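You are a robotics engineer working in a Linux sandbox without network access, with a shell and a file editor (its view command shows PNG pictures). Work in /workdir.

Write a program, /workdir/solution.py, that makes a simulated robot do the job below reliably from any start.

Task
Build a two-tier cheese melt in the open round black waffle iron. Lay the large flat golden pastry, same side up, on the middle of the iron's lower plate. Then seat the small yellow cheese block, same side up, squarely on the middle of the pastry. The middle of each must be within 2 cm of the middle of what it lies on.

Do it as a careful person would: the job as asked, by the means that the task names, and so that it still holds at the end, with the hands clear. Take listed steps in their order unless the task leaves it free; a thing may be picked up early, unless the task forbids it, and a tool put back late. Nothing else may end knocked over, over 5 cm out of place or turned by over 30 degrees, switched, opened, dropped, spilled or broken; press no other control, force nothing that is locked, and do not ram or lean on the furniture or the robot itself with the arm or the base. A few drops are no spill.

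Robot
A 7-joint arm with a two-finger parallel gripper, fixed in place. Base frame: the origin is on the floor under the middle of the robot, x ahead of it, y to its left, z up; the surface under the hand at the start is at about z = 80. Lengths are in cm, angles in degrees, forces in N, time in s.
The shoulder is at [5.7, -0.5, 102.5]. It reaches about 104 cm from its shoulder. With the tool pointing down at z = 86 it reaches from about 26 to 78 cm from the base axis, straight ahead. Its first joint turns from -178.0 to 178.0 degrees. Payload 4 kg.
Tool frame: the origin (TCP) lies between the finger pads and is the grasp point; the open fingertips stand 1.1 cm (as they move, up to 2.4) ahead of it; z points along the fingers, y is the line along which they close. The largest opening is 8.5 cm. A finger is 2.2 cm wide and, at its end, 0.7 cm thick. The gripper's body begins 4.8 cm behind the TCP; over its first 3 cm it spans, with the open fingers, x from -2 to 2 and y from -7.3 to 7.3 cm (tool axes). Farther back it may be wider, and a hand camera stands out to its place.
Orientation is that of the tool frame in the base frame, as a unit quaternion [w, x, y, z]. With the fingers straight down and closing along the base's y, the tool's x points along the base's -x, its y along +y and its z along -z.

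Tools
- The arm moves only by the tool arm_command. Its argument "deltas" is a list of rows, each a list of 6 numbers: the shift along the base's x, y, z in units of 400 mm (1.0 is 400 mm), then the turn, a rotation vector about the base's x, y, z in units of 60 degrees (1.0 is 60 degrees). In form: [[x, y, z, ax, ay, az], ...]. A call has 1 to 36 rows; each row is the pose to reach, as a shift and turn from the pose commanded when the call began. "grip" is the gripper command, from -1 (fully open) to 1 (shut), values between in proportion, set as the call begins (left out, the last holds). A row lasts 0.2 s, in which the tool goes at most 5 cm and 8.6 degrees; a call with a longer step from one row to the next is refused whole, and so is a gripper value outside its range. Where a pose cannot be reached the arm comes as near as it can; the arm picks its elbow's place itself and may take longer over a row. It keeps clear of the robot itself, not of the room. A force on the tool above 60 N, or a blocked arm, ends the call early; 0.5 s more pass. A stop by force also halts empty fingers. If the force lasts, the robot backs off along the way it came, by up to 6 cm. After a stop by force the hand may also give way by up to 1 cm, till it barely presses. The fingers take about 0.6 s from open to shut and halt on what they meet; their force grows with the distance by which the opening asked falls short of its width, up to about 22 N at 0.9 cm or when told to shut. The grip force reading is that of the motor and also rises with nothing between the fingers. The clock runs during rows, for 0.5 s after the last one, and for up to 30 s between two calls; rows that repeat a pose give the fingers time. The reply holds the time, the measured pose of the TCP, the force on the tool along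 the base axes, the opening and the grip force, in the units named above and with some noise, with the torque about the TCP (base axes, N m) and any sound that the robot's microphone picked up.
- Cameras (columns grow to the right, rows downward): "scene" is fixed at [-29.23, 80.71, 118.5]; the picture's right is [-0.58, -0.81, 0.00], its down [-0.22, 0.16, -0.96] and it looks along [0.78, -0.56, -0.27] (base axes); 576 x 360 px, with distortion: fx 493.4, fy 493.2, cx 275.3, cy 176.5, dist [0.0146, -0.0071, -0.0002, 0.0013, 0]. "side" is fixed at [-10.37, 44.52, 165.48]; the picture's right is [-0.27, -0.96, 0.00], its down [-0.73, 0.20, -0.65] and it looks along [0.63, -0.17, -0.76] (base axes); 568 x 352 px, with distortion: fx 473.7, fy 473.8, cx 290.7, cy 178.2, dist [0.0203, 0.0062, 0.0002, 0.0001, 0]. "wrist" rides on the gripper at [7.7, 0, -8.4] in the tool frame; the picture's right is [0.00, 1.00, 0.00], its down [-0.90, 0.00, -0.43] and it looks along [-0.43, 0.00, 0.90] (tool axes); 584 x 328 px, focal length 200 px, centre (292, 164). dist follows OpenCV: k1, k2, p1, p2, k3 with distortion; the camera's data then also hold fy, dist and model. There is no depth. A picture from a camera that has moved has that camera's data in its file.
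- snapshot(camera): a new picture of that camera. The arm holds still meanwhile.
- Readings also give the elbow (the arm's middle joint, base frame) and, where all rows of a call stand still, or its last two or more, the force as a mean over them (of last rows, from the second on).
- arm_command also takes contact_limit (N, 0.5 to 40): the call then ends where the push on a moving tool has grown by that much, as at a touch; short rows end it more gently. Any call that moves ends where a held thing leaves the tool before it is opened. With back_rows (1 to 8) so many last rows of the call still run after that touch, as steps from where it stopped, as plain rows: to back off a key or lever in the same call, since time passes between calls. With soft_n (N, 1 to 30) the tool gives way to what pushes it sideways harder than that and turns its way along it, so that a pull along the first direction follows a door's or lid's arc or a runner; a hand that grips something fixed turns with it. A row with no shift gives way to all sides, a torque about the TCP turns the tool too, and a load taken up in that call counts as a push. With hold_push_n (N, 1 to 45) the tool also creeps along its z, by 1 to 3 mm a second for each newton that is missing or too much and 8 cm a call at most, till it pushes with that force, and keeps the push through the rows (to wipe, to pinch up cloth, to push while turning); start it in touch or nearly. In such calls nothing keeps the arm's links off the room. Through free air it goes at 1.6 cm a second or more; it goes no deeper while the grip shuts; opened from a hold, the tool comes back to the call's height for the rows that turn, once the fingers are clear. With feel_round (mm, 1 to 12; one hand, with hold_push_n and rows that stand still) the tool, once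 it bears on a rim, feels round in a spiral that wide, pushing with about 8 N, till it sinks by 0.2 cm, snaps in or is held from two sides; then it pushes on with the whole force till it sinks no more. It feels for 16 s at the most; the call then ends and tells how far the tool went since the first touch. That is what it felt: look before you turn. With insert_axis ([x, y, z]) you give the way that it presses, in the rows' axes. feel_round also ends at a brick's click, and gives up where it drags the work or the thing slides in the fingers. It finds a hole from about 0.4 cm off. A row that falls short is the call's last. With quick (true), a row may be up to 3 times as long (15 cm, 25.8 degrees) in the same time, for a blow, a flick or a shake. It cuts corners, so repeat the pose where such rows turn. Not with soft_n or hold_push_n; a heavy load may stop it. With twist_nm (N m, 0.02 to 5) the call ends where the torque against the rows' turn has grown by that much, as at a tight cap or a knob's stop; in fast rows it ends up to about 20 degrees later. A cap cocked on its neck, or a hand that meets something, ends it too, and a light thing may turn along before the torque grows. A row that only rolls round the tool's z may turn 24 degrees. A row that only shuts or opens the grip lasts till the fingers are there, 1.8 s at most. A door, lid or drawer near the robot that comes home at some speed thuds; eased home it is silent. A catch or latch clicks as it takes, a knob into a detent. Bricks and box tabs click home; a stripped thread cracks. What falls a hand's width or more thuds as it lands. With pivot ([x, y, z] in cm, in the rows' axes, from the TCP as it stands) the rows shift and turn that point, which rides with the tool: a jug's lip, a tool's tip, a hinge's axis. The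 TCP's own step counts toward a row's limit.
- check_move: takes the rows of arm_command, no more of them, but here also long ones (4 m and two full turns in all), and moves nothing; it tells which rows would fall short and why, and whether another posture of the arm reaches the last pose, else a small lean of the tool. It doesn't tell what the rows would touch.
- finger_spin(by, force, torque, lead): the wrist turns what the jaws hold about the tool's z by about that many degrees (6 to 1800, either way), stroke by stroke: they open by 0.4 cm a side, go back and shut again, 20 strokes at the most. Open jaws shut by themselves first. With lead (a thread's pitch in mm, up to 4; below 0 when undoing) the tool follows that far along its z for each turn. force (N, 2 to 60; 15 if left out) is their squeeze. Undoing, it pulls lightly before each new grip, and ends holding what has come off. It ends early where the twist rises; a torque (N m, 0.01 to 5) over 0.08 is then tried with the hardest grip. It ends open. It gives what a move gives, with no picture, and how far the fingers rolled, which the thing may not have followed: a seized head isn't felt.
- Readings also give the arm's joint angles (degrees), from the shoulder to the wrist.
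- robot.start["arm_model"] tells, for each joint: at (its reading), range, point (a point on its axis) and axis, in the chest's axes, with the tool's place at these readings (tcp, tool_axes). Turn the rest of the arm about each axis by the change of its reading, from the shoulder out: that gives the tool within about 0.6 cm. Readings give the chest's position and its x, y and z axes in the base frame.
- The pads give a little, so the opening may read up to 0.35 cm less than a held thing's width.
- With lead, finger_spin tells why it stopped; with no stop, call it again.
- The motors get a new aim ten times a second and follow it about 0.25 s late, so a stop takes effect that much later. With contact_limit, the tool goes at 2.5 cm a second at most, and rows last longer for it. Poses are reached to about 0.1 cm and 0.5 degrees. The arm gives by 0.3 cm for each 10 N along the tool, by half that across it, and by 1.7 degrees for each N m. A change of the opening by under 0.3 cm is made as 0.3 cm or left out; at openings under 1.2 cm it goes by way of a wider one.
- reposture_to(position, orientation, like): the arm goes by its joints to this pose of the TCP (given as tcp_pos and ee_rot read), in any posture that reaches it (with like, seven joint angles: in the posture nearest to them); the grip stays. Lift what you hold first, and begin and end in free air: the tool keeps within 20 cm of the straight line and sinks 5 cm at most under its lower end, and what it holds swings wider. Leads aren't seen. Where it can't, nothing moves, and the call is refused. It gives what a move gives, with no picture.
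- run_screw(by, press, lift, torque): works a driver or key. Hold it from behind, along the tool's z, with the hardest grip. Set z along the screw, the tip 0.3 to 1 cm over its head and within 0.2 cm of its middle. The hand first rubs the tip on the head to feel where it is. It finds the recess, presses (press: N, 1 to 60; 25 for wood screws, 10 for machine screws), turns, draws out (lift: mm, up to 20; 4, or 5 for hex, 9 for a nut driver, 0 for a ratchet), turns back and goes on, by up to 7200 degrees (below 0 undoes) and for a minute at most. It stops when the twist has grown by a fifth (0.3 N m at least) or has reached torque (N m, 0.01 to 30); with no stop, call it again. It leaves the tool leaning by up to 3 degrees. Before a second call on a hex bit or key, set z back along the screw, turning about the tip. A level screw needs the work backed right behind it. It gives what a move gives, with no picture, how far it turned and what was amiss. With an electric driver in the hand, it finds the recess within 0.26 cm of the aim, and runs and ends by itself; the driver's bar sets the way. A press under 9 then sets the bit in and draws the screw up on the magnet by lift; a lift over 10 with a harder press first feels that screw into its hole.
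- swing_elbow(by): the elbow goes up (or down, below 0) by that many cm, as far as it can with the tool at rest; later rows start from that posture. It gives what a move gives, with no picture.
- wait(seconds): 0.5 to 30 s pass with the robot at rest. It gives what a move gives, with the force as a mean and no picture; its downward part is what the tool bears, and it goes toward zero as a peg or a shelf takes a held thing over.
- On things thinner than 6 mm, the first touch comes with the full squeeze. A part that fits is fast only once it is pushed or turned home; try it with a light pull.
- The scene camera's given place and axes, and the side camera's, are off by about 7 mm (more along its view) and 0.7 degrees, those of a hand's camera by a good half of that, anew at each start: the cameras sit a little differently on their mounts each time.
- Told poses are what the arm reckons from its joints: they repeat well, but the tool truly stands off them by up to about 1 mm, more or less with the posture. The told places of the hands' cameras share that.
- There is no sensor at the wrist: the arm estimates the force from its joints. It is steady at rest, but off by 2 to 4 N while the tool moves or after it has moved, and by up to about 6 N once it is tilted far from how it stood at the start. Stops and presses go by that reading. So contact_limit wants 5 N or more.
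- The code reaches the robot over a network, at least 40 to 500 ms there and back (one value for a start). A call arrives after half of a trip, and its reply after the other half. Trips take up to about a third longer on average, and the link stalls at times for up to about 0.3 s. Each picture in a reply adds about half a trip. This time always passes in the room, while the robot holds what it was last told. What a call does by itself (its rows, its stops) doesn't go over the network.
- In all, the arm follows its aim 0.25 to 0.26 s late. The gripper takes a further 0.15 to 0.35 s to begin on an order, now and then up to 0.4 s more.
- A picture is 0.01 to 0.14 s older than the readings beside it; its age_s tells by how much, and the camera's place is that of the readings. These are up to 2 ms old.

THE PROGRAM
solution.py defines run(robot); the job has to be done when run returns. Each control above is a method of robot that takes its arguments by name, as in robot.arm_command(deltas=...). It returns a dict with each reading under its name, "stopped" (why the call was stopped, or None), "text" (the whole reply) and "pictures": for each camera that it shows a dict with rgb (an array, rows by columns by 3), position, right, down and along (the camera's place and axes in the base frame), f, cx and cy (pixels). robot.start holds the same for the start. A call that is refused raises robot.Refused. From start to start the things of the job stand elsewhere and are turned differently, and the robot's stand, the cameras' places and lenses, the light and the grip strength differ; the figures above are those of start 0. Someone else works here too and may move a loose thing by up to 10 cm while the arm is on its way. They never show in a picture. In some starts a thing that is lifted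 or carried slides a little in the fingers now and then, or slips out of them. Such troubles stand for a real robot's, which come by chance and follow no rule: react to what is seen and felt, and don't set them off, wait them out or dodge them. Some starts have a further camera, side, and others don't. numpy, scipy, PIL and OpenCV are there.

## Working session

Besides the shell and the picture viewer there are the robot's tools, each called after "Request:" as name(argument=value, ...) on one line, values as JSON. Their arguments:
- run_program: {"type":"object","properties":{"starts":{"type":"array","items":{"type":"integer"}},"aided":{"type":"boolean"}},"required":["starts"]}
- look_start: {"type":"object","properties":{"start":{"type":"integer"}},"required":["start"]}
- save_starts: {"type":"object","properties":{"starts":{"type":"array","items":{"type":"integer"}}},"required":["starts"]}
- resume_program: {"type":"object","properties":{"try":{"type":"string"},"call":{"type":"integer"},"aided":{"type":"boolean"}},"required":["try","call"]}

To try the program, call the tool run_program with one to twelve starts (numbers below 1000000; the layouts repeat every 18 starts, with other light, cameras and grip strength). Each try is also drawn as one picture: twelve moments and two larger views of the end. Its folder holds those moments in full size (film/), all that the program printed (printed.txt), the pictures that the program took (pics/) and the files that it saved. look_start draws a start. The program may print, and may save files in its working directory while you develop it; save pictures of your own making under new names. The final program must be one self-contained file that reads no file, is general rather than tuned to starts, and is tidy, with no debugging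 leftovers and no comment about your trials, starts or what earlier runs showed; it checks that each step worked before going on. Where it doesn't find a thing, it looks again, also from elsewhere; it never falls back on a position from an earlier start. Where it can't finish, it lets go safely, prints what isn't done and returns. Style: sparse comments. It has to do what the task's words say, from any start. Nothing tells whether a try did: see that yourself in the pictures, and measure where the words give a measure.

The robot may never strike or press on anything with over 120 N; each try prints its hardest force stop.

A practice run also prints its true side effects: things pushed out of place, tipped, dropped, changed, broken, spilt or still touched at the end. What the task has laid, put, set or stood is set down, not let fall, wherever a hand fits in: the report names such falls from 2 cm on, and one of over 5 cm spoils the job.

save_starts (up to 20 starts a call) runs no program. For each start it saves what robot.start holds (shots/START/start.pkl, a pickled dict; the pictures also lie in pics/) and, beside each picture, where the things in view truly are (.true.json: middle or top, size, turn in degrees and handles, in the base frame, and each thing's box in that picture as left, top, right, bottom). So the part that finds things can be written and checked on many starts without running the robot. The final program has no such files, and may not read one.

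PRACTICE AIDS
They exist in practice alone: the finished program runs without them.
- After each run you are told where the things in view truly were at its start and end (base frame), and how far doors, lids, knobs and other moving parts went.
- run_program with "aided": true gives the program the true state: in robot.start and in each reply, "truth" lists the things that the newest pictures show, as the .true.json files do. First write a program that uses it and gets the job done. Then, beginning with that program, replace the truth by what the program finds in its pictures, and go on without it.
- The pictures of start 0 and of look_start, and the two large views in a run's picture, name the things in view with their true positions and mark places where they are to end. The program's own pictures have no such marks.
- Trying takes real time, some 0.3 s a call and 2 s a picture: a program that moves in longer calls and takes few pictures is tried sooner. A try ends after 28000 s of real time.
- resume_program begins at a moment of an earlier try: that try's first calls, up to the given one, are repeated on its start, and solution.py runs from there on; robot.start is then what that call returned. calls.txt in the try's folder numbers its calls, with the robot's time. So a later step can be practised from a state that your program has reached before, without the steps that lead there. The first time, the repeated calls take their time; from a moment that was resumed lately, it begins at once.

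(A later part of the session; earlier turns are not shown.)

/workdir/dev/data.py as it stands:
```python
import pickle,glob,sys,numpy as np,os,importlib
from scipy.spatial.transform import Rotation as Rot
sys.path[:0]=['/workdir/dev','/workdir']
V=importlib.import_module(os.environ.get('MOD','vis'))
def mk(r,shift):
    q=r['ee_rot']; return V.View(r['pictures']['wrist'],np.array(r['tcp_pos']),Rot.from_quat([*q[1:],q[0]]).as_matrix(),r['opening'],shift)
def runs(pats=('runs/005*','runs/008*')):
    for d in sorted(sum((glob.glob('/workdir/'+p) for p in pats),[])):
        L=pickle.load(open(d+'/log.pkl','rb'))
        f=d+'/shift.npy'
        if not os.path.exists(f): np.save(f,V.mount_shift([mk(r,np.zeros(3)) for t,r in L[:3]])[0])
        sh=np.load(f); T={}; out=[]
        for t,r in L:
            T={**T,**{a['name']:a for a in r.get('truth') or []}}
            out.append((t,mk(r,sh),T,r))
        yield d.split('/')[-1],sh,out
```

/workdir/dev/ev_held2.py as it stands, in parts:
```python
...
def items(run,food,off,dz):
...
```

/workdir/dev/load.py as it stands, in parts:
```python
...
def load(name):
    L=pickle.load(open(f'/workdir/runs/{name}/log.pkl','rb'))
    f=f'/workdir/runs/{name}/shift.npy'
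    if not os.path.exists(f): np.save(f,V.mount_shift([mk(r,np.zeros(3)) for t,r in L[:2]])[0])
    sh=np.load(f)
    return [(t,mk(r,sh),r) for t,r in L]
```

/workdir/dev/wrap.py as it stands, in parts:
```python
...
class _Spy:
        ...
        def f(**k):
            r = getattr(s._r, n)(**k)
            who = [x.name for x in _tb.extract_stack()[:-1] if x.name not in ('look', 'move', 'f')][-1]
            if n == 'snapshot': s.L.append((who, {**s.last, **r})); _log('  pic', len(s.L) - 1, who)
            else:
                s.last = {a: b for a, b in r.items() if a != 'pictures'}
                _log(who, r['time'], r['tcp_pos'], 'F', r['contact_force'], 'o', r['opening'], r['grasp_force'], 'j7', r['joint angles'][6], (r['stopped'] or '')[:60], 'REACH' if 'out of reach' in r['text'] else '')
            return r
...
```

Request:
run_program(starts=[322,205,252])

```text
start 322: the program ran to its end; ended at 104 s after 76 calls; force stops 0; side effects: none; picture: runs/036_start322/film.png
truly, at the start (base frame, cm): cheese pastry middle [43.0, 50.9, 81.1], turned -90.0 degrees; waffle iron plate top [63.5, 26.5, 84.1], turned -90.0 degrees; yellow cheese block middle [41.9, 16.9, 81.7], turned -56.0 degrees; white cheese piece middle [35.0, 14.0, 81.5], turned -90.0 degrees; party grill middle [61.5, -4.0, 84.6], turned -86.0 degrees; grill tray middle [57.2, -4.1, 82.2], slid to 0.0 (shut 0.0, open 19.0)
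truly, at the end (base frame, cm): cheese pastry middle [63.6, 26.6, 85.2], turned 1.0 degrees; waffle iron plate top [63.5, 26.5, 84.1], turned -90.0 degrees; yellow cheese block middle [63.4, 26.6, 87.9], turned 2.0 degrees; waffle iron lid middle [72.9, 26.5, 95.5], turned to 84.0 degrees (shut 0.0, open 84.0); waffle iron middle [62.9, 26.5, 83.0], turned -90.0 degrees; olive tongs arm middle [64.7, 48.5, 88.8], turned to -0.0 degrees (shut 0.0, open 7.0); olives pail middle [66.0, 46.8, 87.5], turned -28.0 degrees; white cheese piece middle [35.0, 14.0, 81.5], turned -90.0 degrees; olive tongs middle [66.6, 50.4, 90.7], turned -85.0 degrees; party grill middle [61.5, -4.0, 84.6], turned -86.0 degrees; grill tray middle [57.2, -4.1, 82.2], slid to 0.0 (shut 0.0, open 19.0)
truly, parts that move: grill tray slides from 0 (shut) to 190 (open) mm: 0 at the start, 0 to 0 on the way, 0 at the end; waffle iron lid turns from 0 (shut) to 84 (open) degrees: 84 at the start, 84 to 84 on the way, 84 at the end; olive tongs arm turns from 0 (shut) to 7 (open) degrees: -0 at the start, -0 to -0 on the way, -0 at the end
The pastry is in place.
The cheese block is in place.

start 205: the program ran to its end; ended at 137 s after 74 calls; force stops 0; side effects: none; picture: runs/036_start205/film.png
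truly, at the start (base frame, cm): cheese pastry middle [37.9, 45.1, 81.1], turned -90.0 degrees; waffle iron plate top [58.5, 21.5, 84.1], turned -90.0 degrees; yellow cheese block middle [26.1, 25.8, 81.7], turned -138.0 degrees; white cheese piece middle [30.0, 9.0, 81.5], turned -90.0 degrees; party grill middle [56.5, -9.0, 84.6], turned -86.0 degrees; grill tray middle [52.2, -9.1, 82.2], slid to 0.0 (shut 0.0, open 19.0); waffle iron lid middle [67.9, 21.5, 95.5], turned to 84.0 degrees (shut 0.0, open 84.0); waffle iron middle [57.9, 21.5, 83.0], turned -90.0 degrees
truly, at the end (base frame, cm): cheese pastry middle [58.6, 21.5, 85.2], turned 1.0 degrees; waffle iron plate top [58.5, 21.5, 84.1], turned -90.0 degrees; yellow cheese block middle [58.5, 21.5, 87.9], turned -179.0 degrees; waffle iron lid middle [67.9, 21.5, 95.5], turned to 84.0 degrees (shut 0.0, open 84.0); waffle iron middle [57.9, 21.5, 83.0], turned -90.0 degrees; olive tongs arm middle [59.7, 43.5, 88.8], turned to -0.0 degrees (shut 0.0, open 7.0); olives pail middle [61.0, 41.8, 87.5], turned -28.0 degrees; white cheese piece middle [30.0, 9.0, 81.5], turned -90.0 degrees; olive tongs middle [61.6, 45.4, 90.7], turned -85.0 degrees; party grill middle [56.5, -9.0, 84.6], turned -86.0 degrees; grill tray middle [52.2, -9.1, 82.2], slid to 0.0 (shut 0.0, open 19.0)
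truly, parts that move: grill tray slides from 0 (shut) to 190 (open) mm: 0 at the start, 0 to 0 on the way, 0 at the end; waffle iron lid turns from 0 (shut) to 84 (open) degrees: 84 at the start, 84 to 84 on the way, 84 at the end; olive tongs arm turns from 0 (shut) to 7 (open) degrees: -0 at the start, -0 to -0 on the way, -0 at the end
The pastry is in place.
The cheese block is in place.

start 252: the program ran to its end; ended at 98 s after 75 calls; force stops 0; side effects: none; picture: runs/036_start252/film.png
truly, at the start (base frame, cm): cheese pastry middle [42.9, 62.6, 81.1], turned -90.0 degrees; waffle iron plate top [58.5, 26.5, 84.1], turned -90.0 degrees; yellow cheese block middle [34.9, 22.7, 81.7], turned -2.0 degrees; party grill middle [56.5, -4.0, 84.6], turned -86.0 degrees; grill tray middle [52.2, -4.1, 82.2], slid to 0.0 (shut 0.0, open 19.0); waffle iron lid middle [67.9, 26.5, 95.5], turned to 84.0 degrees (shut 0.0, open 84.0); white cheese piece middle [30.0, 14.0, 81.5], turned -90.0 degrees; waffle iron middle [57.9, 26.5, 83.0], turned -90.0 degrees
truly, at the end (base frame, cm): cheese pastry middle [58.6, 26.4, 85.2], turned -179.0 degrees; waffle iron plate top [58.5, 26.5, 84.1], turned -90.0 degrees; yellow cheese block middle [58.4, 26.4, 87.9], turned 1.0 degrees; waffle iron lid middle [67.9, 26.5, 95.5], turned to 84.0 degrees (shut 0.0, open 84.0); waffle iron middle [57.9, 26.5, 83.0], turned -90.0 degrees; olive tongs arm middle [59.7, 48.5, 88.8], turned to -0.0 degrees (shut 0.0, open 7.0); olives pail middle [61.0, 46.8, 87.5], turned -28.0 degrees; white cheese piece middle [30.0, 14.0, 81.5], turned -90.0 degrees; olive tongs middle [61.6, 50.4, 90.7], turned -85.0 degrees; party grill middle [56.5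, -4.0, 84.6], turned -86.0 degrees; grill tray middle [52.2, -4.1, 82.2], slid to 0.0 (shut 0.0, open 19.0)
truly, parts that move: grill tray slides from 0 (shut) to 190 (open) mm: 0 at the start, 0 to 0 on the way, 0 at the end; waffle iron lid turns from 0 (shut) to 84 (open) degrees: 84 at the start, 84 to 84 on the way, 84 at the end; olive tongs arm turns from 0 (shut) to 7 (open) degrees: -0 at the start, -0 to -0 on the way, -0 at the end
The pastry is in place.
The cheese block is in place.
```

```bash
cd /workdir; cat dev/main.py dev/wrap.py dev/exp_twist.py > solution.py
```

```text
(no output)
```

Request:
resume_program(try="030_start300", call=40)

```text
start 300: the program ran to its end; ended at 127 s after 41 calls; force stops 0; side effects: none; picture: runs/037_start300/film.png
truly, at the start (base frame, cm): cheese pastry middle [45.4, 74.8, 81.1], turned -90.0 degrees; waffle iron plate top [63.5, 31.5, 84.1], turned -90.0 degrees; yellow cheese block middle [35.6, 41.7, 81.7], turned 145.0 degrees; white cheese piece middle [35.0, 19.0, 81.5], turned -90.0 degrees
truly, at the end (base frame, cm): cheese pastry middle [63.8, 31.5, 85.2], turned 180.0 degrees; waffle iron plate top [63.5, 31.5, 84.1], turned -90.0 degrees; yellow cheese block middle [63.7, 31.4, 87.9], turned 180.0 degrees; waffle iron lid middle [72.9, 31.5, 95.5], turned to 84.0 degrees (shut 0.0, open 84.0); waffle iron middle [62.9, 31.5, 83.0], turned -90.0 degrees; olive tongs arm middle [64.7, 53.5, 88.8], turned to -0.0 degrees (shut 0.0, open 7.0); olives pail middle [66.0, 51.8, 87.5], turned -28.0 degrees; white cheese piece middle [35.0, 19.0, 81.5], turned -90.0 degrees; olive tongs middle [66.6, 55.4, 90.7], turned -85.0 degrees; party grill middle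 [61.5, 1.0, 84.6], turned -86.0 degrees; grill tray middle [57.2, 0.9, 82.2], slid to 0.0 (shut 0.0, open 19.0)
truly, parts that move: waffle iron lid turns from 0 (shut) to 84 (open) degrees: 84 at the start, 84 to 84 on the way, 84 at the end; olive tongs arm turns from 0 (shut) to 7 (open) degrees: -0 at the start, -0 to -0 on the way, -0 at the end; grill tray slides from 0 (shut) to 190 (open) mm: 0 at the start, 0 to 0 on the way, 0 at the end
[np.True_, np.True_]
```

Request:
save_starts(starts=[1000,1001,1002,1003,1004,1005,1006,1007,1008,1009,1010,1011,1012,1013,1014,1015,1016,1017,1018,1019])

```text
shots/1000: start.pkl, pics/000_scene.true.json, pics/000_wrist.true.json, pics/000_side.true.json
shots/1001: start.pkl, pics/000_scene.true.json, pics/000_wrist.true.json, pics/000_side.true.json
shots/1002: start.pkl, pics/000_scene.true.json, pics/000_wrist.true.json, pics/000_side.true.json
shots/1003: start.pkl, pics/000_scene.true.json, pics/000_wrist.true.json, pics/000_side.true.json
shots/1004: start.pkl, pics/000_scene.true.json, pics/000_wrist.true.json, pics/000_side.true.json
shots/1005: start.pkl, pics/000_scene.true.json, pics/000_wrist.true.json, pics/000_side.true.json
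shots/1006: start.pkl, pics/000_scene.true.json, pics/000_wrist.true.json, pics/000_side.true.json
shots/1007: start.pkl, pics/000_scene.true.json, pics/000_wrist.true.json, pics/000_side.true.json
shots/1008: start.pkl, pics/000_scene.true.json, pics/000_wrist.true.json, pics/000_side.true.json
shots/1009: start.pkl, pics/000_scene.true.json, pics/000_wrist.true.json, pics/000_side.true.json
shots/1010: start.pkl, pics/000_scene.true.json, pics/000_wrist.true.json, pics/000_side.true.json
shots/1011: start.pkl, pics/000_scene.true.json, pics/000_wrist.true.json, pics/000_side.true.json
shots/1012: start.pkl, pics/000_scene.true.json, pics/000_wrist.true.json, pics/000_side.true.json
shots/1013: start.pkl, pics/000_scene.true.json, pics/000_wrist.true.json, pics/000_side.true.json
shots/1014: start.pkl, pics/000_scene.true.json, pics/000_wrist.true.json, pics/000_side.true.json
shots/1015: start.pkl, pics/000_scene.true.json, pics/000_wrist.true.json, pics/000_side.true.json
shots/1016: start.pkl, pics/000_scene.true.json, pics/000_wrist.true.json, pics/000_side.true.json
shots/1017: start.pkl, pics/000_scene.true.json, pics/000_wrist.true.json, pics/000_side.true.json
shots/1018: start.pkl, pics/000_scene.true.json, pics/000_wrist.true.json, pics/000_side.true.json
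shots/1019: start.pkl, pics/000_scene.true.json, pics/000_wrist.true.json, pics/000_side.true.json
```

Request:
save_starts(starts=[1020,1021,1022,1023,1024,1025,1026,1027,1028,1029,1030,1031,1032,1033,1034,1035,1036,1037,1038,1039])

```text
shots/1020: start.pkl, pics/000_scene.true.json, pics/000_wrist.true.json, pics/000_side.true.json
shots/1021: start.pkl, pics/000_scene.true.json, pics/000_wrist.true.json, pics/000_side.true.json
shots/1022: start.pkl, pics/000_scene.true.json, pics/000_wrist.true.json, pics/000_side.true.json
shots/1023: start.pkl, pics/000_scene.true.json, pics/000_wrist.true.json, pics/000_side.true.json
shots/1024: start.pkl, pics/000_scene.true.json, pics/000_wrist.true.json, pics/000_side.true.json
shots/1025: start.pkl, pics/000_scene.true.json, pics/000_wrist.true.json, pics/000_side.true.json
shots/1026: start.pkl, pics/000_scene.true.json, pics/000_wrist.true.json, pics/000_side.true.json
shots/1027: start.pkl, pics/000_scene.true.json, pics/000_wrist.true.json, pics/000_side.true.json
shots/1028: start.pkl, pics/000_scene.true.json, pics/000_wrist.true.json, pics/000_side.true.json
shots/1029: start.pkl, pics/000_scene.true.json, pics/000_wrist.true.json, pics/000_side.true.json
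shots/1030: start.pkl, pics/000_scene.true.json, pics/000_wrist.true.json, pics/000_side.true.json
shots/1031: start.pkl, pics/000_scene.true.json, pics/000_wrist.true.json, pics/000_side.true.json
shots/1032: start.pkl, pics/000_scene.true.json, pics/000_wrist.true.json, pics/000_side.true.json
shots/1033: start.pkl, pics/000_scene.true.json, pics/000_wrist.true.json, pics/000_side.true.json
shots/1034: start.pkl, pics/000_scene.true.json, pics/000_wrist.true.json, pics/000_side.true.json
shots/1035: start.pkl, pics/000_scene.true.json, pics/000_wrist.true.json, pics/000_side.true.json
shots/1036: start.pkl, pics/000_scene.true.json, pics/000_wrist.true.json, pics/000_side.true.json
shots/1037: start.pkl, pics/000_scene.true.json, pics/000_wrist.true.json, pics/000_side.true.json
shots/1038: start.pkl, pics/000_scene.true.json, pics/000_wrist.true.json, pics/000_side.true.json
shots/1039: start.pkl, pics/000_scene.true.json, pics/000_wrist.true.json, pics/000_side.true.json
```

Request:
save_starts(starts=[1040,1041,1042,1043,1044,1045,1046,1047,1048,1049,1050,1051,1052,1053,1054,1055,1056,1057,1058,1059])

```text
shots/1040: start.pkl, pics/000_scene.true.json, pics/000_wrist.true.json, pics/000_side.true.json
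shots/1041: start.pkl, pics/000_scene.true.json, pics/000_wrist.true.json, pics/000_side.true.json
shots/1042: start.pkl, pics/000_scene.true.json, pics/000_wrist.true.json, pics/000_side.true.json
shots/1043: start.pkl, pics/000_scene.true.json, pics/000_wrist.true.json, pics/000_side.true.json
shots/1044: start.pkl, pics/000_scene.true.json, pics/000_wrist.true.json, pics/000_side.true.json
shots/1045: start.pkl, pics/000_scene.true.json, pics/000_wrist.true.json, pics/000_side.true.json
shots/1046: start.pkl, pics/000_scene.true.json, pics/000_wrist.true.json, pics/000_side.true.json
shots/1047: start.pkl, pics/000_scene.true.json, pics/000_wrist.true.json, pics/000_side.true.json
shots/1048: start.pkl, pics/000_scene.true.json, pics/000_wrist.true.json, pics/000_side.true.json
shots/1049: start.pkl, pics/000_scene.true.json, pics/000_wrist.true.json, pics/000_side.true.json
shots/1050: start.pkl, pics/000_scene.true.json, pics/000_wrist.true.json, pics/000_side.true.json
shots/1051: start.pkl, pics/000_scene.true.json, pics/000_wrist.true.json, pics/000_side.true.json
shots/1052: start.pkl, pics/000_scene.true.json, pics/000_wrist.true.json, pics/000_side.true.json
shots/1053: start.pkl, pics/000_scene.true.json, pics/000_wrist.true.json, pics/000_side.true.json
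shots/1054: start.pkl, pics/000_scene.true.json, pics/000_wrist.true.json, pics/000_side.true.json
shots/1055: start.pkl, pics/000_scene.true.json, pics/000_wrist.true.json, pics/000_side.true.json
shots/1056: start.pkl, pics/000_scene.true.json, pics/000_wrist.true.json, pics/000_side.true.json
shots/1057: start.pkl, pics/000_scene.true.json, pics/000_wrist.true.json, pics/000_side.true.json
shots/1058: start.pkl, pics/000_scene.true.json, pics/000_wrist.true.json, pics/000_side.true.json
shots/1059: start.pkl, pics/000_scene.true.json, pics/000_wrist.true.json, pics/000_side.true.json
```

Request:
save_starts(starts=[1060,1061,1062,1063,1064,1065,1066,1067,1068,1069,1070,1071,1072,1073,1074,1075,1076,1077,1078,1079])

```text
shots/1060: start.pkl, pics/000_scene.true.json, pics/000_wrist.true.json, pics/000_side.true.json
shots/1061: start.pkl, pics/000_scene.true.json, pics/000_wrist.true.json, pics/000_side.true.json
shots/1062: start.pkl, pics/000_scene.true.json, pics/000_wrist.true.json, pics/000_side.true.json
shots/1063: start.pkl, pics/000_scene.true.json, pics/000_wrist.true.json, pics/000_side.true.json
shots/1064: start.pkl, pics/000_scene.true.json, pics/000_wrist.true.json, pics/000_side.true.json
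shots/1065: start.pkl, pics/000_scene.true.json, pics/000_wrist.true.json, pics/000_side.true.json
shots/1066: start.pkl, pics/000_scene.true.json, pics/000_wrist.true.json, pics/000_side.true.json
shots/1067: start.pkl, pics/000_scene.true.json, pics/000_wrist.true.json, pics/000_side.true.json
shots/1068: start.pkl, pics/000_scene.true.json, pics/000_wrist.true.json, pics/000_side.true.json
shots/1069: start.pkl, pics/000_scene.true.json, pics/000_wrist.true.json, pics/000_side.true.json
shots/1070: start.pkl, pics/000_scene.true.json, pics/000_wrist.true.json, pics/000_side.true.json
shots/1071: start.pkl, pics/000_scene.true.json, pics/000_wrist.true.json, pics/000_side.true.json
shots/1072: start.pkl, pics/000_scene.true.json, pics/000_wrist.true.json, pics/000_side.true.json
shots/1073: start.pkl, pics/000_scene.true.json, pics/000_wrist.true.json, pics/000_side.true.json
shots/1074: start.pkl, pics/000_scene.true.json, pics/000_wrist.true.json, pics/000_side.true.json
shots/1075: start.pkl, pics/000_scene.true.json, pics/000_wrist.true.json, pics/000_side.true.json
shots/1076: start.pkl, pics/000_scene.true.json, pics/000_wrist.true.json, pics/000_side.true.json
shots/1077: start.pkl, pics/000_scene.true.json, pics/000_wrist.true.json, pics/000_side.true.json
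shots/1078: start.pkl, pics/000_scene.true.json, pics/000_wrist.true.json, pics/000_side.true.json
shots/1079: start.pkl, pics/000_scene.true.json, pics/000_wrist.true.json, pics/000_side.true.json
```

Request:
save_starts(starts=[1080,1081,1082,1083,1084,1085,1086,1087,1088,1089,1090,1091,1092,1093,1094,1095,1096,1097,1098,1099])

```text
shots/1080: start.pkl, pics/000_scene.true.json, pics/000_wrist.true.json, pics/000_side.true.json
shots/1081: start.pkl, pics/000_scene.true.json, pics/000_wrist.true.json, pics/000_side.true.json
shots/1082: start.pkl, pics/000_scene.true.json, pics/000_wrist.true.json, pics/000_side.true.json
shots/1083: start.pkl, pics/000_scene.true.json, pics/000_wrist.true.json, pics/000_side.true.json
shots/1084: start.pkl, pics/000_scene.true.json, pics/000_wrist.true.json, pics/000_side.true.json
shots/1085: start.pkl, pics/000_scene.true.json, pics/000_wrist.true.json, pics/000_side.true.json
shots/1086: start.pkl, pics/000_scene.true.json, pics/000_wrist.true.json, pics/000_side.true.json
shots/1087: start.pkl, pics/000_scene.true.json, pics/000_wrist.true.json, pics/000_side.true.json
shots/1088: start.pkl, pics/000_scene.true.json, pics/000_wrist.true.json, pics/000_side.true.json
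shots/1089: start.pkl, pics/000_scene.true.json, pics/000_wrist.true.json, pics/000_side.true.json
shots/1090: start.pkl, pics/000_scene.true.json, pics/000_wrist.true.json, pics/000_side.true.json
shots/1091: start.pkl, pics/000_scene.true.json, pics/000_wrist.true.json, pics/000_side.true.json
shots/1092: start.pkl, pics/000_scene.true.json, pics/000_wrist.true.json, pics/000_side.true.json
shots/1093: start.pkl, pics/000_scene.true.json, pics/000_wrist.true.json, pics/000_side.true.json
shots/1094: start.pkl, pics/000_scene.true.json, pics/000_wrist.true.json, pics/000_side.true.json
shots/1095: start.pkl, pics/000_scene.true.json, pics/000_wrist.true.json, pics/000_side.true.json
shots/1096: start.pkl, pics/000_scene.true.json, pics/000_wrist.true.json, pics/000_side.true.json
shots/1097: start.pkl, pics/000_scene.true.json, pics/000_wrist.true.json, pics/000_side.true.json
shots/1098: start.pkl, pics/000_scene.true.json, pics/000_wrist.true.json, pics/000_side.true.json
shots/1099: start.pkl, pics/000_scene.true.json, pics/000_wrist.true.json, pics/000_side.true.json
```

```bash
cd /workdir; cat dev/main.py dev/wrap.py > solution.py; cat dev/ev_all.py; python3 - <<'EOF'
import pickle,glob,numpy as np
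np.set_printoptions(precision=0, suppress=True, linewidth=170)
S={int(f.split('/')[1]):pickle.load(open(f,'rb')) for f in glob.glob('shots/*/start.pkl')}
J=np.array([s['joint angles'] for s in S.values()]); P=np.array([s['tcp_pos'] for s in S.values()])
print(len(S),J.min(0),J.max(0),P.min(0),P.max(0), {round(s['opening'],1) for s in S.values()}, {tuple(np.round(s['chest position'])) for s in S.values()})
print({s['pictures']['wrist']['rgb'].shape for s in S.values()}, {round(s['pictures']['wrist']['f'],-1) for s in S.values()})
for n,s in sorted(S.items()):
    j=np.array(s['joint angles'])
    if n>=1000 and (j[1]<0 or j[5]<60 or j[6]<60 or j[6]>156 or j[2]>40 or abs(j[4])>45 or j[2]<-100 or j[0]>110): print(n,j,np.array(s['tcp_pos']))
EOF
```

```text
import os; os.environ['MOD']=os.environ.get('MOD','main')
from data import *
import json,time,collections
from multiprocessing import Pool
N={'cheese pastry':V.PASTRY,'yellow cheese block':V.CHEESE}
def one(d):
    n=int(d.split('/')[-1]); r=pickle.load(open(d+'/start.pkl','rb')); v=mk(r,np.zeros(3)); out=[]
    T={t['name']:t for t in json.load(open(d+'/pics/000_wrist.true.json'))['things']}
    pail=np.array(T['olives pail']['centre']) if 'olives pail' in T else None
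    for nm,f in N.items():
        t0=time.time()
        ps=V.spot_food(v,f,[(80,lambda q:V.apart(q,V.SHOULDER)<100 and q[0]>12)]); dt=time.time()-t0
        if hasattr(V,'behind_pail'): ps=[p for p in ps if not V.behind_pail(v,pail,p.centre)]
        c=np.array(T[nm]['centre']) if nm in T else np.array([999,999,0.])
        px=v.project(V.Pose.flat(c,T[nm]['yaw'] if nm in T else 0).place(f.shape))
        vis=v.shows(px).mean()>.9 and V.apart(c,v.origin)<1.4*(v.origin[2]-c[2])
        good=[p for p in ps if V.apart(p.centre,c)<2.5]; bad=[p for p in ps if V.apart(p.centre,c)>=2.5]
        out.append((n,f.name[0],vis,good[0].fit if good else 0,(round(bad[0].fit,2),bad[0].centre.round(0)) if bad else None,dt))
    return out
if __name__=='__main__':
    R=sum(Pool(os.cpu_count()).map(one,sorted(glob.glob('/workdir/shots/*'))),[])
    for k in 'pc':
        a=[r for r in R if r[1]==k]; vis=[r for r in a if r[2]]
        print(k,'visible',len(vis),'missed',[r[0] for r in vis if not r[3]],'low',[(r[0],round(r[3],2)) for r in vis if 0<r[3]<.75],'median fit',np.median([r[3] for r in vis]).round(2),'time',max(r[5] for r in a))
        print('  false',[(r[0],r[4],round(r[3],2)) for r in a if r[4]])
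216 [-113.  -36. -102.   67.  -35.   74. -157.] [133.  40.  96.  93.  40. 103. 155.] [ -4. -12. 103.] [ 52.  46. 114.] {8.5} {(np.float64(0.0), np.float64(0.0), np.float64(102.0)), (np.float64(0.0), np.float64(-0.0), np.float64(103.0))}
{(328, 584, 3)} {200.0}
1010 [ -61.   26. -102.   88.   26.   97.  141.] [ 37.   4. 114.]
1030 [  16.   14.   39.   90.   -9.   80. -157.] [ 45.  -9. 106.]
1044 [  55.   34.   96.   86.  -34.   97. -142.] [ 46.   0. 110.]
1045 [ -58.   25. -100.   88.   24.   96.  140.] [ 37.   6. 113.]
1070 [123. -36.  78.  82.  36. 103. 142.] [ 44.  -0. 114.]
1084 [   8.    9.   32.   90.   -5.   82. -156.] [ 42. -12. 109.]
1095 [119. -22.  75.  90.  21.  95. 137.] [ 37.   9. 114.]
1096 [  48.   35.   92.   93.  -35.   89. -135.] [ 46.  -4. 105.]
```

```bash
cd /workdir/dev; timeout 550 python3 ev_all.py 2>&1 | cut -c1-900
```

```text
p visible 99 missed [] low [] median fit 0.95 time 0.10862159729003906
  false [(0, (np.float64(0.67), array([32., 23., 81.])), 0), (1, (np.float64(0.65), array([37., 34., 81.])), 0), (10, (np.float64(0.9), array([50., 59., 81.])), 0), (1001, (np.float64(0.87), array([35., 32., 81.])), np.float64(0.95)), (1003, (np.float64(0.69), array([30., 35., 82.])), 0), (1004, (np.float64(0.71), array([29., 36., 82.])), 0), (1009, (np.float64(0.69), array([36., 35., 81.])), np.float64(0.9)), (1016, (np.float64(0.66), array([41., 57., 81.])), 0), (1025, (np.float64(0.81), array([44., 37., 81.])), np.float64(0.87)), (1032, (np.float64(0.89), array([37., 39., 81.])), 0), (1036, (np.float64(0.64), array([37., 26., 81.])), np.float64(0.69)), (1040, (np.float64(0.87), array([40., 67., 81.])), 0), (1045, (np.float64(0.82), array([65., 45., 81.])), 0), (1047, (np.float64(0.67), array([37., 40., 81.])), 0), (1048, (np.float64(0.74), array([38.,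 18., 81.])), np.float64(0.91)), (
c visible 174 missed [248] low [] median fit 0.95 time 0.3421347141265869
  false [(10, (np.float64(0.64), array([50., 59., 82.])), np.float64(0.76)), (1000, (np.float64(0.71), array([52., 62., 82.])), np.float64(0.97)), (1001, (np.float64(0.73), array([30., 45., 82.])), np.float64(0.96)), (1002, (np.float64(0.76), array([45., 72., 82.])), np.float64(0.93)), (1006, (np.float64(0.62), array([42., 53., 82.])), np.float64(0.99)), (1010, (np.float64(0.6), array([44., 47., 82.])), np.float64(0.89)), (1012, (np.float64(0.76), array([46., 36., 82.])), np.float64(0.89)), (1013, (np.float64(0.67), array([37., 46., 82.])), np.float64(0.95)), (1014, (np.float64(0.63), array([44., 69., 82.])), np.float64(0.98)), (1015, (np.float64(0.76), array([38., 44., 82.])), 0), (1017, (np.float64(0.79), array([66., 43., 82.])), np.float64(0.97)), (1018, (np.float64(0.73), array([32., 29., 82.])), np.float64(0.93)), (1020, (np.float64(0.68), array([45., 72., 82.])), np.float64(0.98)),
```

Request:
run_program(starts=[1030,1044,1070,1096,1010,327,328,329,330,331,332,333])

```text
start 1030: the program ran to its end; ended at 108 s after 75 calls; force stops 0; side effects: none; picture: runs/043_start1030/film.png
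truly, at the start (base frame, cm): cheese pastry middle [46.5, 38.7, 81.1], turned -90.0 degrees; waffle iron plate top [68.5, 21.5, 84.1], turned -90.0 degrees; yellow cheese block middle [37.7, 16.4, 81.7], turned -179.0 degrees; party grill middle [66.5, -9.0, 84.6], turned -86.0 degrees; grill tray middle [62.2, -9.0, 82.2], slid to 0.0 (shut 0.0, open 19.0); white cheese piece middle [40.0, 9.0, 81.5], turned -90.0 degrees
truly, at the end (base frame, cm): cheese pastry middle [68.7, 21.6, 85.2], turned 0.0 degrees; waffle iron plate top [68.5, 21.5, 84.1], turned -90.0 degrees; yellow cheese block middle [68.4, 21.7, 87.9], turned -90.0 degrees; waffle iron lid middle [77.9, 21.5, 95.5], turned to 84.0 degrees (shut 0.0, open 84.0); waffle iron middle [67.8, 21.5, 83.0], turned -90.0 degrees; olive tongs arm middle [69.7, 43.5, 88.8], turned to -0.0 degrees (shut 0.0, open 7.0); olives pail middle [71.0, 41.8, 87.5], turned -28.0 degrees; white cheese piece middle [40.0, 9.0, 81.5], turned -90.0 degrees; olive tongs middle [71.6, 45.4, 90.7], turned -85.0 degrees; party grill middle [66.5, -9.0, 84.6], turned -86.0 degrees; grill tray middle [62.2, -9.0, 82.2], slid to 0.0 (shut 0.0, open 19.0)
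truly, parts that move: grill tray slides from 0 (shut) to 190 (open) mm: 0 at the start, 0 to 0 on the way, 0 at the end; waffle iron lid turns from 0 (shut) to 84 (open) degrees: 84 at the start, 84 to 84 on the way, 84 at the end; olive tongs arm turns from 0 (shut) to 7 (open) degrees: -0 at the start, -0 to -0 on the way, -0 at the end
The pastry is in place.
The cheese block is in place.

start 1044: the program ran to its end; ended at 111 s after 81 calls; force stops 0; side effects: none; picture: runs/043_start1044/film.png
truly, at the start (base frame, cm): cheese pastry middle [42.9, 62.6, 81.1], turned -90.0 degrees; waffle iron plate top [58.5, 26.5, 84.1], turned -90.0 degrees; yellow cheese block middle [34.9, 22.7, 81.7], turned -2.0 degrees; party grill middle [56.5, -4.0, 84.6], turned -86.0 degrees; grill tray middle [52.2, -4.1, 82.2], slid to 0.0 (shut 0.0, open 19.0); white cheese piece middle [30.0, 14.0, 81.5], turned -90.0 degrees; waffle iron lid middle [67.9, 26.5, 95.5], turned to 84.0 degrees (shut 0.0, open 84.0); waffle iron middle [57.9, 26.5, 83.0], turned -90.0 degrees
truly, at the end (base frame, cm): cheese pastry middle [58.6, 26.5, 85.2], turned 2.0 degrees; waffle iron plate top [58.5, 26.5, 84.1], turned -90.0 degrees; yellow cheese block middle [58.1, 26.5, 87.9], turned 2.0 degrees; waffle iron lid middle [67.9, 26.5, 95.5], turned to 84.0 degrees (shut 0.0, open 84.0); waffle iron middle [57.9, 26.5, 83.0], turned -90.0 degrees; olive tongs arm middle [60.1, 47.2, 88.4], turned to -0.0 degrees (shut 0.0, open 7.0); white cheese piece middle [30.0, 14.0, 81.5], turned -90.0 degrees; olives pail middle [61.3, 46.5, 87.5], turned -28.0 degrees; olive tongs middle [62.0, 49.2, 90.2], turned -90.0 degrees; party grill middle [56.5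, -4.0, 84.6], turned -86.0 degrees; grill tray middle [52.2, -4.1, 82.2], slid to 0.0 (shut 0.0, open 19.0)
truly, parts that move: grill tray slides from 0 (shut) to 190 (open) mm: 0 at the start, 0 to 0 on the way, 0 at the end; waffle iron lid turns from 0 (shut) to 84 (open) degrees: 84 at the start, 84 to 84 on the way, 84 at the end; olive tongs arm turns from 0 (shut) to 7 (open) degrees: -0 at the start, -0 to -0 on the way, -0 at the end
The pastry is in place.
The cheese block is in place.

start 1070: the program ran to its end; ended at 93 s after 72 calls; force stops 0; side effects: none; picture: runs/043_start1070/film.png
truly, at the start (base frame, cm): cheese pastry middle [40.4, 61.1, 81.1], turned -90.0 degrees; waffle iron plate top [63.5, 26.5, 84.1], turned -90.0 degrees; yellow cheese block middle [40.4, 21.6, 81.7], turned -144.0 degrees; party grill middle [61.5, -4.0, 84.6], turned -86.0 degrees; grill tray middle [57.2, -4.1, 82.2], slid to 0.0 (shut 0.0, open 19.0); white cheese piece middle [35.0, 14.0, 81.5], turned -90.0 degrees; waffle iron lid middle [72.9, 26.5, 95.5], turned to 84.0 degrees (shut 0.0, open 84.0)
truly, at the end (base frame, cm): cheese pastry middle [63.6, 26.6, 85.2], turned 2.0 degrees; waffle iron plate top [63.5, 26.5, 84.1], turned -90.0 degrees; yellow cheese block middle [63.5, 26.7, 87.9], turned -86.0 degrees; waffle iron lid middle [72.9, 26.5, 95.5], turned to 84.0 degrees (shut 0.0, open 84.0); waffle iron middle [62.9, 26.5, 83.0], turned -90.0 degrees; olive tongs arm middle [64.7, 48.5, 88.8], turned to -0.0 degrees (shut 0.0, open 7.0); white cheese piece middle [35.0, 14.0, 81.5], turned -90.0 degrees; olives pail middle [66.0, 46.8, 87.5], turned -28.0 degrees; olive tongs middle [66.6, 50.4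, 90.7], turned -85.0 degrees; party grill middle [61.5, -4.0, 84.6], turned -86.0 degrees; grill tray middle [57.2, -4.1, 82.2], slid to 0.0 (shut 0.0, open 19.0)
truly, parts that move: grill tray slides from 0 (shut) to 190 (open) mm: 0 at the start, 0 to 0 on the way, 0 at the end; waffle iron lid turns from 0 (shut) to 84 (open) degrees: 84 at the start, 84 to 84 on the way, 84 at the end; olive tongs arm turns from 0 (shut) to 7 (open) degrees: -0 at the start, -0 to -0 on the way, -0 at the end
The pastry is in place.
The cheese block is in place.

start 1096: the program ran to its end; ended at 106 s after 77 calls; force stops 0; side effects: none; picture: runs/043_start1096/film.png
truly, at the start (base frame, cm): cheese pastry middle [43.0, 50.9, 81.1], turned -90.0 degrees; waffle iron plate top [63.5, 26.5, 84.1], turned -90.0 degrees; yellow cheese block middle [41.9, 16.9, 81.7], turned -56.0 degrees; party grill middle [61.5, -4.0, 84.6], turned -86.0 degrees; grill tray middle [57.2, -4.1, 82.2], slid to 0.0 (shut 0.0, open 19.0); white cheese piece middle [35.0, 14.0, 81.5], turned -90.0 degrees; waffle iron middle [62.9, 26.5, 83.0], turned -90.0 degrees; waffle iron lid middle [72.9, 26.5, 95.5], turned to 84.0 degrees (shut 0.0, open 84.0)
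truly, at the end (base frame, cm): cheese pastry middle [63.7, 26.6, 85.2], turned 0.0 degrees; waffle iron plate top [63.5, 26.5, 84.1], turned -90.0 degrees; yellow cheese block middle [63.5, 26.6, 87.9], turned 1.0 degrees; waffle iron lid middle [72.9, 26.5, 95.5], turned to 84.0 degrees (shut 0.0, open 84.0); waffle iron middle [62.9, 26.5, 83.0], turned -90.0 degrees; olive tongs arm middle [64.7, 48.5, 88.8], turned to -0.0 degrees (shut 0.0, open 7.0); olives pail middle [66.0, 46.8, 87.5], turned -28.0 degrees; white cheese piece middle [35.0, 14.0, 81.5], turned -90.0 degrees; olive tongs middle [66.6, 50.4, 90.7], turned -85.0 degrees; party grill middle [61.5, -4.0, 84.6], turned -86.0 degrees; grill tray middle [57.2, -4.1, 82.2], slid to 0.0 (shut 0.0, open 19.0)
truly, parts that move: grill tray slides from 0 (shut) to 190 (open) mm: 0 at the start, 0 to 0 on the way, 0 at the end; waffle iron lid turns from 0 (shut) to 84 (open) degrees: 84 at the start, 84 to 84 on the way, 84 at the end; olive tongs arm turns from 0 (shut) to 7 (open) degrees: -0 at the start, -0 to -0 on the way, -0 at the end
The pastry is in place.
The cheese block is in place.

start 1010: the program ran to its end; ended at 92 s after 73 calls; force stops 0; side effects: none; picture: runs/043_start1010/film.png
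truly, at the start (base frame, cm): cheese pastry middle [45.0, 49.3, 81.1], turned -90.0 degrees; waffle iron plate top [63.5, 26.5, 84.1], turned -90.0 degrees; yellow cheese block middle [32.9, 27.9, 81.7], turned -115.0 degrees; white cheese piece middle [35.0, 14.0, 81.5], turned -90.0 degrees; party grill middle [61.5, -4.0, 84.6], turned -86.0 degrees; grill tray middle [57.2, -4.1, 82.2], slid to 0.0 (shut 0.0, open 19.0)
truly, at the end (base frame, cm): cheese pastry middle [63.7, 26.6, 85.2], turned 2.0 degrees; waffle iron plate top [63.5, 26.5, 84.1], turned -90.0 degrees; yellow cheese block middle [63.4, 26.6, 87.9], turned -88.0 degrees; waffle iron lid middle [72.9, 26.5, 95.5], turned to 84.0 degrees (shut 0.0, open 84.0); waffle iron middle [62.9, 26.5, 83.0], turned -90.0 degrees; olive tongs arm middle [64.7, 48.5, 88.8], turned to -0.0 degrees (shut 0.0, open 7.0); white cheese piece middle [35.0, 14.0, 81.5], turned -90.0 degrees; olives pail middle [66.0, 46.8, 87.5], turned -28.0 degrees; olive tongs middle [66.6, 50.4, 90.7], turned -85.0 degrees; party grill middle [61.5, -4.0, 84.6], turned -86.0 degrees; grill tray middle [57.2, -4.1, 82.2], slid to 0.0 (shut 0.0, open 19.0)
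truly, parts that move: grill tray slides from 0 (shut) to 190 (open) mm: 0 at the start, 0 to 0 on the way, 0 at the end; olive tongs arm turns from 0 (shut) to 7 (open) degrees: -0 at the start, -0 to -0 on the way, -0 at the end; waffle iron lid turns from 0 (shut) to 84 (open) degrees: 84 at the start, 84 to 84 on the way, 84 at the end
The pastry is in place.
The cheese block is in place.

start 327: the program ran to its end; ended at 82 s after 73 calls; force stops 0; side effects: none; picture: runs/043_start327/film.png
truly, at the start (base frame, cm): cheese pastry middle [41.9, 60.5, 81.1], turned -90.0 degrees; waffle iron plate top [58.5, 31.5, 84.1], turned -90.0 degrees; yellow cheese block middle [37.3, 40.3, 81.7], turned -110.0 degrees; white cheese piece middle [30.0, 19.0, 81.5], turned -90.0 degrees; waffle iron middle [57.9, 31.5, 83.0], turned -90.0 degrees; waffle iron lid middle [67.9, 31.5, 95.5], turned to 84.0 degrees (shut 0.0, open 84.0)
truly, at the end (base frame, cm): cheese pastry middle [58.7, 31.5, 85.2], turned 2.0 degrees; waffle iron plate top [58.5, 31.5, 84.1], turned -90.0 degrees; yellow cheese block middle [58.5, 31.6, 87.9], turned -87.0 degrees; waffle iron lid middle [67.9, 31.5, 95.5], turned to 84.0 degrees (shut 0.0, open 84.0); waffle iron middle [57.9, 31.5, 83.0], turned -90.0 degrees; olive tongs arm middle [59.7, 53.5, 88.8], turned to -0.0 degrees (shut 0.0, open 7.0); white cheese piece middle [30.0, 19.0, 81.5], turned -90.0 degrees; olives pail middle [61.0, 51.8, 87.5], turned -28.0 degrees; olive tongs middle [61.6, 55.4, 90.7], turned -85.0 degrees; party grill middle [56.5, 1.0, 84.6], turned -86.0 degrees; grill tray middle [52.2, 0.9, 82.2], slid to 0.0 (shut 0.0, open 19.0)
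truly, parts that move: waffle iron lid turns from 0 (shut) to 84 (open) degrees: 84 at the start, 84 to 84 on the way, 84 at the end; olive tongs arm turns from 0 (shut) to 7 (open) degrees: -0 at the start, -0 to -0 on the way, -0 at the end; grill tray slides from 0 (shut) to 190 (open) mm: 0 at the start, 0 to 0 on the way, 0 at the end
The pastry is in place.
The cheese block is in place.

start 328: the program ran to its end; ended at 128 s after 77 calls; force stops 0; side effects: none; picture: runs/043_start328/film.png
truly, at the start (base frame, cm): cheese pastry middle [46.5, 38.7, 81.1], turned -90.0 degrees; waffle iron plate top [68.5, 21.5, 84.1], turned -90.0 degrees; yellow cheese block middle [37.7, 16.4, 81.7], turned -179.0 degrees; white cheese piece middle [40.0, 9.0, 81.5], turned -90.0 degrees; party grill middle [66.5, -9.0, 84.6], turned -86.0 degrees; grill tray middle [62.2, -9.1, 82.2], slid to 0.0 (shut 0.0, open 19.0); waffle iron middle [67.9, 21.5, 83.0], turned -90.0 degrees; waffle iron lid middle [77.9, 21.5, 95.5], turned to 84.0 degrees (shut 0.0, open 84.0)
truly, at the end (base frame, cm): cheese pastry middle [68.7, 21.5, 85.2], turned 1.0 degrees; waffle iron plate top [68.5, 21.5, 84.1], turned -90.0 degrees; yellow cheese block middle [68.5, 21.4, 87.9], turned -88.0 degrees; waffle iron lid middle [77.9, 21.5, 95.5], turned to 84.0 degrees (shut 0.0, open 84.0); waffle iron middle [67.9, 21.5, 83.0], turned -90.0 degrees; olive tongs arm middle [69.7, 43.5, 88.8], turned to -0.0 degrees (shut 0.0, open 7.0); white cheese piece middle [40.0, 9.0, 81.5], turned -90.0 degrees; olives pail middle [71.0, 41.8, 87.5], turned -28.0 degrees; olive tongs middle [71.6, 45.4, 90.7], turned -85.0 degrees; party grill middle [66.5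, -9.0, 84.6], turned -86.0 degrees; grill tray middle [62.2, -9.1, 82.2], slid to 0.0 (shut 0.0, open 19.0)
truly, parts that move: grill tray slides from 0 (shut) to 190 (open) mm: 0 at the start, 0 to 0 on the way, 0 at the end; waffle iron lid turns from 0 (shut) to 84 (open) degrees: 84 at the start, 84 to 84 on the way, 84 at the end; olive tongs arm turns from 0 (shut) to 7 (open) degrees: -0 at the start, -0 to -0 on the way, -0 at the end
The pastry is in place.
The cheese block is in place.

start 329: the program ran to its end; ended at 79 s after 68 calls; force stops 0; side effects: none; picture: runs/043_start329/film.png
truly, at the start (base frame, cm): cheese pastry middle [37.8, 47.0, 81.1], turned -90.0 degrees; waffle iron plate top [63.5, 26.5, 84.1], turned -90.0 degrees; yellow cheese block middle [39.8, 29.6, 81.7], turned -129.0 degrees; white cheese piece middle [35.0, 14.0, 81.5], turned -90.0 degrees; waffle iron middle [62.9, 26.5, 83.0], turned -90.0 degrees; waffle iron lid middle [72.9, 26.5, 95.5], turned to 84.0 degrees (shut 0.0, open 84.0); party grill middle [61.5, -4.0, 84.6], turned -86.0 degrees; grill tray middle [57.2, -4.1, 82.2], slid to 0.0 (shut 0.0, open 19.0); olive tongs arm middle [64.7, 48.5, 88.8], turned to -0.0 degrees (shut 0.0, open 7.0); olives pail middle [66.0, 46.8, 87.5], turned -28.0 degrees; olive tongs middle [66.6, 50.4, 90.7], turned -85.0 degrees
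truly, at the end (base frame, cm): cheese pastry middle [63.6, 26.6, 85.2], turned 1.0 degrees; waffle iron plate top [63.5, 26.5, 84.1], turned -90.0 degrees; yellow cheese block middle [63.3, 26.6, 87.9], turned -88.0 degrees; waffle iron lid middle [72.9, 26.5, 95.5], turned to 84.0 degrees (shut 0.0, open 84.0); waffle iron middle [62.9, 26.5, 83.0], turned -90.0 degrees; olive tongs arm middle [64.7, 48.5, 88.8], turned to -0.0 degrees (shut 0.0, open 7.0); white cheese piece middle [35.0, 14.0, 81.5], turned -90.0 degrees; olives pail middle [66.0, 46.8, 87.5], turned -28.0 degrees; olive tongs middle [66.6, 50.4, 90.7], turned -85.0 degrees; party grill middle [61.5, -4.0, 84.6], turned -86.0 degrees; grill tray middle [57.2, -4.1, 82.2], slid to 0.0 (shut 0.0, open 19.0)
truly, parts that move: waffle iron lid turns from 0 (shut) to 84 (open) degrees: 84 at the start, 84 to 84 on the way, 84 at the end; grill tray slides from 0 (shut) to 190 (open) mm: 0 at the start, 0 to 0 on the way, 0 at the end; olive tongs arm turns from 0 (shut) to 7 (open) degrees: -0 at the start, -0 to -0 on the way, -0 at the end
The pastry is in place.
The cheese block is in place.

start 330: the program ran to its end; ended at 92 s after 71 calls; force stops 0; side effects: none; picture: runs/043_start330/film.png
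truly, at the start (base frame, cm): cheese pastry middle [44.7, 69.2, 81.1], turned -90.0 degrees; waffle iron plate top [63.5, 26.5, 84.1], turned -90.0 degrees; yellow cheese block middle [35.1, 39.7, 81.7], turned 152.0 degrees; white cheese piece middle [35.0, 14.0, 81.5], turned -90.0 degrees; waffle iron middle [62.9, 26.5, 83.0], turned -90.0 degrees; olive tongs arm middle [64.7, 48.5, 88.8], turned to -0.0 degrees (shut 0.0, open 7.0); waffle iron lid middle [72.9, 26.5, 95.5], turned to 84.0 degrees (shut 0.0, open 84.0); olive tongs middle [66.6, 50.4, 90.7], turned -85.0 degrees; olives pail middle [66.0, 46.8, 87.5], turned -28.0 degrees
truly, at the end (base frame, cm): cheese pastry middle [63.5, 26.5, 85.2], turned -179.0 degrees; waffle iron plate top [63.5, 26.5, 84.1], turned -90.0 degrees; yellow cheese block middle [63.4, 26.5, 87.9], turned -179.0 degrees; waffle iron lid middle [72.9, 26.5, 95.5], turned to 84.0 degrees (shut 0.0, open 84.0); waffle iron middle [62.9, 26.5, 83.0], turned -90.0 degrees; olive tongs arm middle [64.7, 48.5, 88.8], turned to -0.0 degrees (shut 0.0, open 7.0); olives pail middle [66.0, 46.8, 87.5], turned -28.0 degrees; white cheese piece middle [35.0, 14.0, 81.5], turned -90.0 degrees; olive tongs middle [66.6, 50.4, 90.7], turned -85.0 degrees; party grill middle [61.5, -4.0, 84.6], turned -86.0 degrees; grill tray middle [57.2, -4.1, 82.2], slid to 0.0 (shut 0.0, open 19.0)
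truly, parts that move: olive tongs arm turns from 0 (shut) to 7 (open) degrees: -0 at the start, -0 to -0 on the way, -0 at the end; waffle iron lid turns from 0 (shut) to 84 (open) degrees: 84 at the start, 84 to 84 on the way, 84 at the end; grill tray slides from 0 (shut) to 190 (open) mm: 0 at the start, 0 to 0 on the way, 0 at the end
The pastry is in place.
The cheese block is in place.

start 331: the program ran to its end; ended at 125 s after 88 calls; force stops 0; side effects: none; picture: runs/043_start331/film.png
truly, at the start (base frame, cm): cheese pastry middle [37.9, 45.1, 81.1], turned -90.0 degrees; waffle iron plate top [58.5, 21.5, 84.1], turned -90.0 degrees; yellow cheese block middle [26.1, 25.8, 81.7], turned -138.0 degrees; white cheese piece middle [30.0, 9.0, 81.5], turned -90.0 degrees; waffle iron lid middle [67.9, 21.5, 95.5], turned to 84.0 degrees (shut 0.0, open 84.0); party grill middle [56.5, -9.0, 84.6], turned -86.0 degrees; waffle iron middle [57.8, 21.5, 83.0], turned -90.0 degrees; grill tray middle [52.2, -9.0, 82.2], slid to 0.0 (shut 0.0, open 19.0)
truly, at the end (base frame, cm): cheese pastry middle [58.5, 21.6, 85.2], turned 1.0 degrees; waffle iron plate top [58.5, 21.5, 84.1], turned -90.0 degrees; yellow cheese block middle [25.3, 19.2, 81.7], turned -133.0 degrees; waffle iron lid middle [67.9, 21.5, 95.5], turned to 84.0 degrees (shut 0.0, open 84.0); waffle iron middle [57.8, 21.5, 83.0], turned -90.0 degrees; olive tongs arm middle [59.7, 43.5, 88.8], turned to -0.0 degrees (shut 0.0, open 7.0); olives pail middle [61.0, 41.8, 87.5], turned -28.0 degrees; white cheese piece middle [30.0, 9.0, 81.5], turned -90.0 degrees; olive tongs middle [61.6, 45.4, 90.7], turned -85.0 degrees; party grill middle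 [56.5, -9.0, 84.6], turned -86.0 degrees; grill tray middle [52.2, -9.0, 82.2], slid to 0.0 (shut 0.0, open 19.0)
truly, parts that move: waffle iron lid turns from 0 (shut) to 84 (open) degrees: 84 at the start, 84 to 84 on the way, 84 at the end; grill tray slides from 0 (shut) to 190 (open) mm: 0 at the start, 0 to 0 on the way, 0 at the end; olive tongs arm turns from 0 (shut) to 7 (open) degrees: -0 at the start, -0 to -0 on the way, -0 at the end
Stopped: the way with the cheese block is blocked or out of reach.
The pastry is in place.
The cheese block is NOT in place.

start 332: the program ran to its end; ended at 116 s after 73 calls; force stops 0; side effects: none; picture: runs/043_start332/film.png
truly, at the start (base frame, cm): cheese pastry middle [40.4, 61.1, 81.1], turned -90.0 degrees; waffle iron plate top [63.5, 26.5, 84.1], turned -90.0 degrees; yellow cheese block middle [40.4, 21.6, 81.7], turned -144.0 degrees; white cheese piece middle [35.0, 14.0, 81.5], turned -90.0 degrees; waffle iron middle [62.8, 26.5, 83.0], turned -90.0 degrees; olive tongs arm middle [64.7, 48.5, 88.8], turned to -0.0 degrees (shut 0.0, open 7.0); olives pail middle [66.0, 46.8, 87.5], turned -28.0 degrees; olive tongs middle [66.6, 50.4, 90.7], turned -85.0 degrees; waffle iron lid middle [72.9, 26.5, 95.5], turned to 84.0 degrees (shut 0.0, open 84.0)
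truly, at the end (base frame, cm): cheese pastry middle [63.7, 26.6, 85.2], turned 2.0 degrees; waffle iron plate top [63.5, 26.5, 84.1], turned -90.0 degrees; yellow cheese block middle [63.6, 26.5, 87.9], turned -88.0 degrees; waffle iron lid middle [72.9, 26.5, 95.5], turned to 84.0 degrees (shut 0.0, open 84.0); waffle iron middle [62.8, 26.5, 83.0], turned -90.0 degrees; olive tongs arm middle [64.7, 48.5, 88.8], turned to -0.0 degrees (shut 0.0, open 7.0); white cheese piece middle [35.0, 14.0, 81.5], turned -90.0 degrees; olives pail middle [66.0, 46.8, 87.5], turned -28.0 degrees; olive tongs middle [66.6, 50.4, 90.7], turned -85.0 degrees; party grill middle [61.5, -4.0, 84.6], turned -86.0 degrees; grill tray middle [57.2, -4.0, 82.2], slid to 0.0 (shut 0.0, open 19.0)
truly, parts that move: olive tongs arm turns from 0 (shut) to 7 (open) degrees: -0 at the start, -0 to -0 on the way, -0 at the end; waffle iron lid turns from 0 (shut) to 84 (open) degrees: 84 at the start, 84 to 84 on the way, 84 at the end; grill tray slides from 0 (shut) to 190 (open) mm: 0 at the start, 0 to 0 on the way, 0 at the end
The pastry is in place.
The cheese block is in place.

start 333: the program ran to its end; ended at 113 s after 75 calls; force stops 0; side effects: cheese pastry broken; picture: runs/043_start333/film.png
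truly, at the start (base frame, cm): cheese pastry middle [36.8, 72.6, 81.1], turned -90.0 degrees; waffle iron plate top [63.5, 26.5, 84.1], turned -90.0 degrees; yellow cheese block middle [34.7, 33.6, 81.7], turned -127.0 degrees
truly, at the end (base frame, cm): cheese pastry middle [63.6, 26.5, 85.2], turned 0.0 degrees; waffle iron plate top [63.5, 26.5, 84.1], turned -90.0 degrees; yellow cheese block middle [63.2, 26.4, 87.9], turned -90.0 degrees; waffle iron lid middle [72.9, 26.5, 95.5], turned to 84.0 degrees (shut 0.0, open 84.0); waffle iron middle [62.9, 26.5, 83.0], turned -90.0 degrees; olive tongs arm middle [64.7, 48.5, 88.8], turned to -0.0 degrees (shut 0.0, open 7.0); olives pail middle [66.0, 46.8, 87.5], turned -28.0 degrees; white cheese piece middle [35.0, 14.0, 81.5], turned -90.0 degrees; olive tongs middle [66.6, 50.4, 90.7], turned -85.0 degrees; party grill middle [61.5, -4.0, 84.6], turned -86.0 degrees; grill tray middle [57.2, -4.1, 82.2], slid to 0.0 (shut 0.0, open 19.0)
truly, parts that move: olive tongs arm turns from 0 (shut) to 7 (open) degrees: -0 at the start, -0 to -0 on the way, -0 at the end; waffle iron lid turns from 0 (shut) to 84 (open) degrees: 84 at the start, 84 to 84 on the way, 84 at the end; grill tray slides from 0 (shut) to 190 (open) mm: 0 at the start, 0 to 0 on the way, 0 at the end; pail handle turns from 0 (shut) to 234 (open) degrees: -0 at the start, -0 to -0 on the way, -0 at the end
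The pastry is in place.
The cheese block is in place.
```

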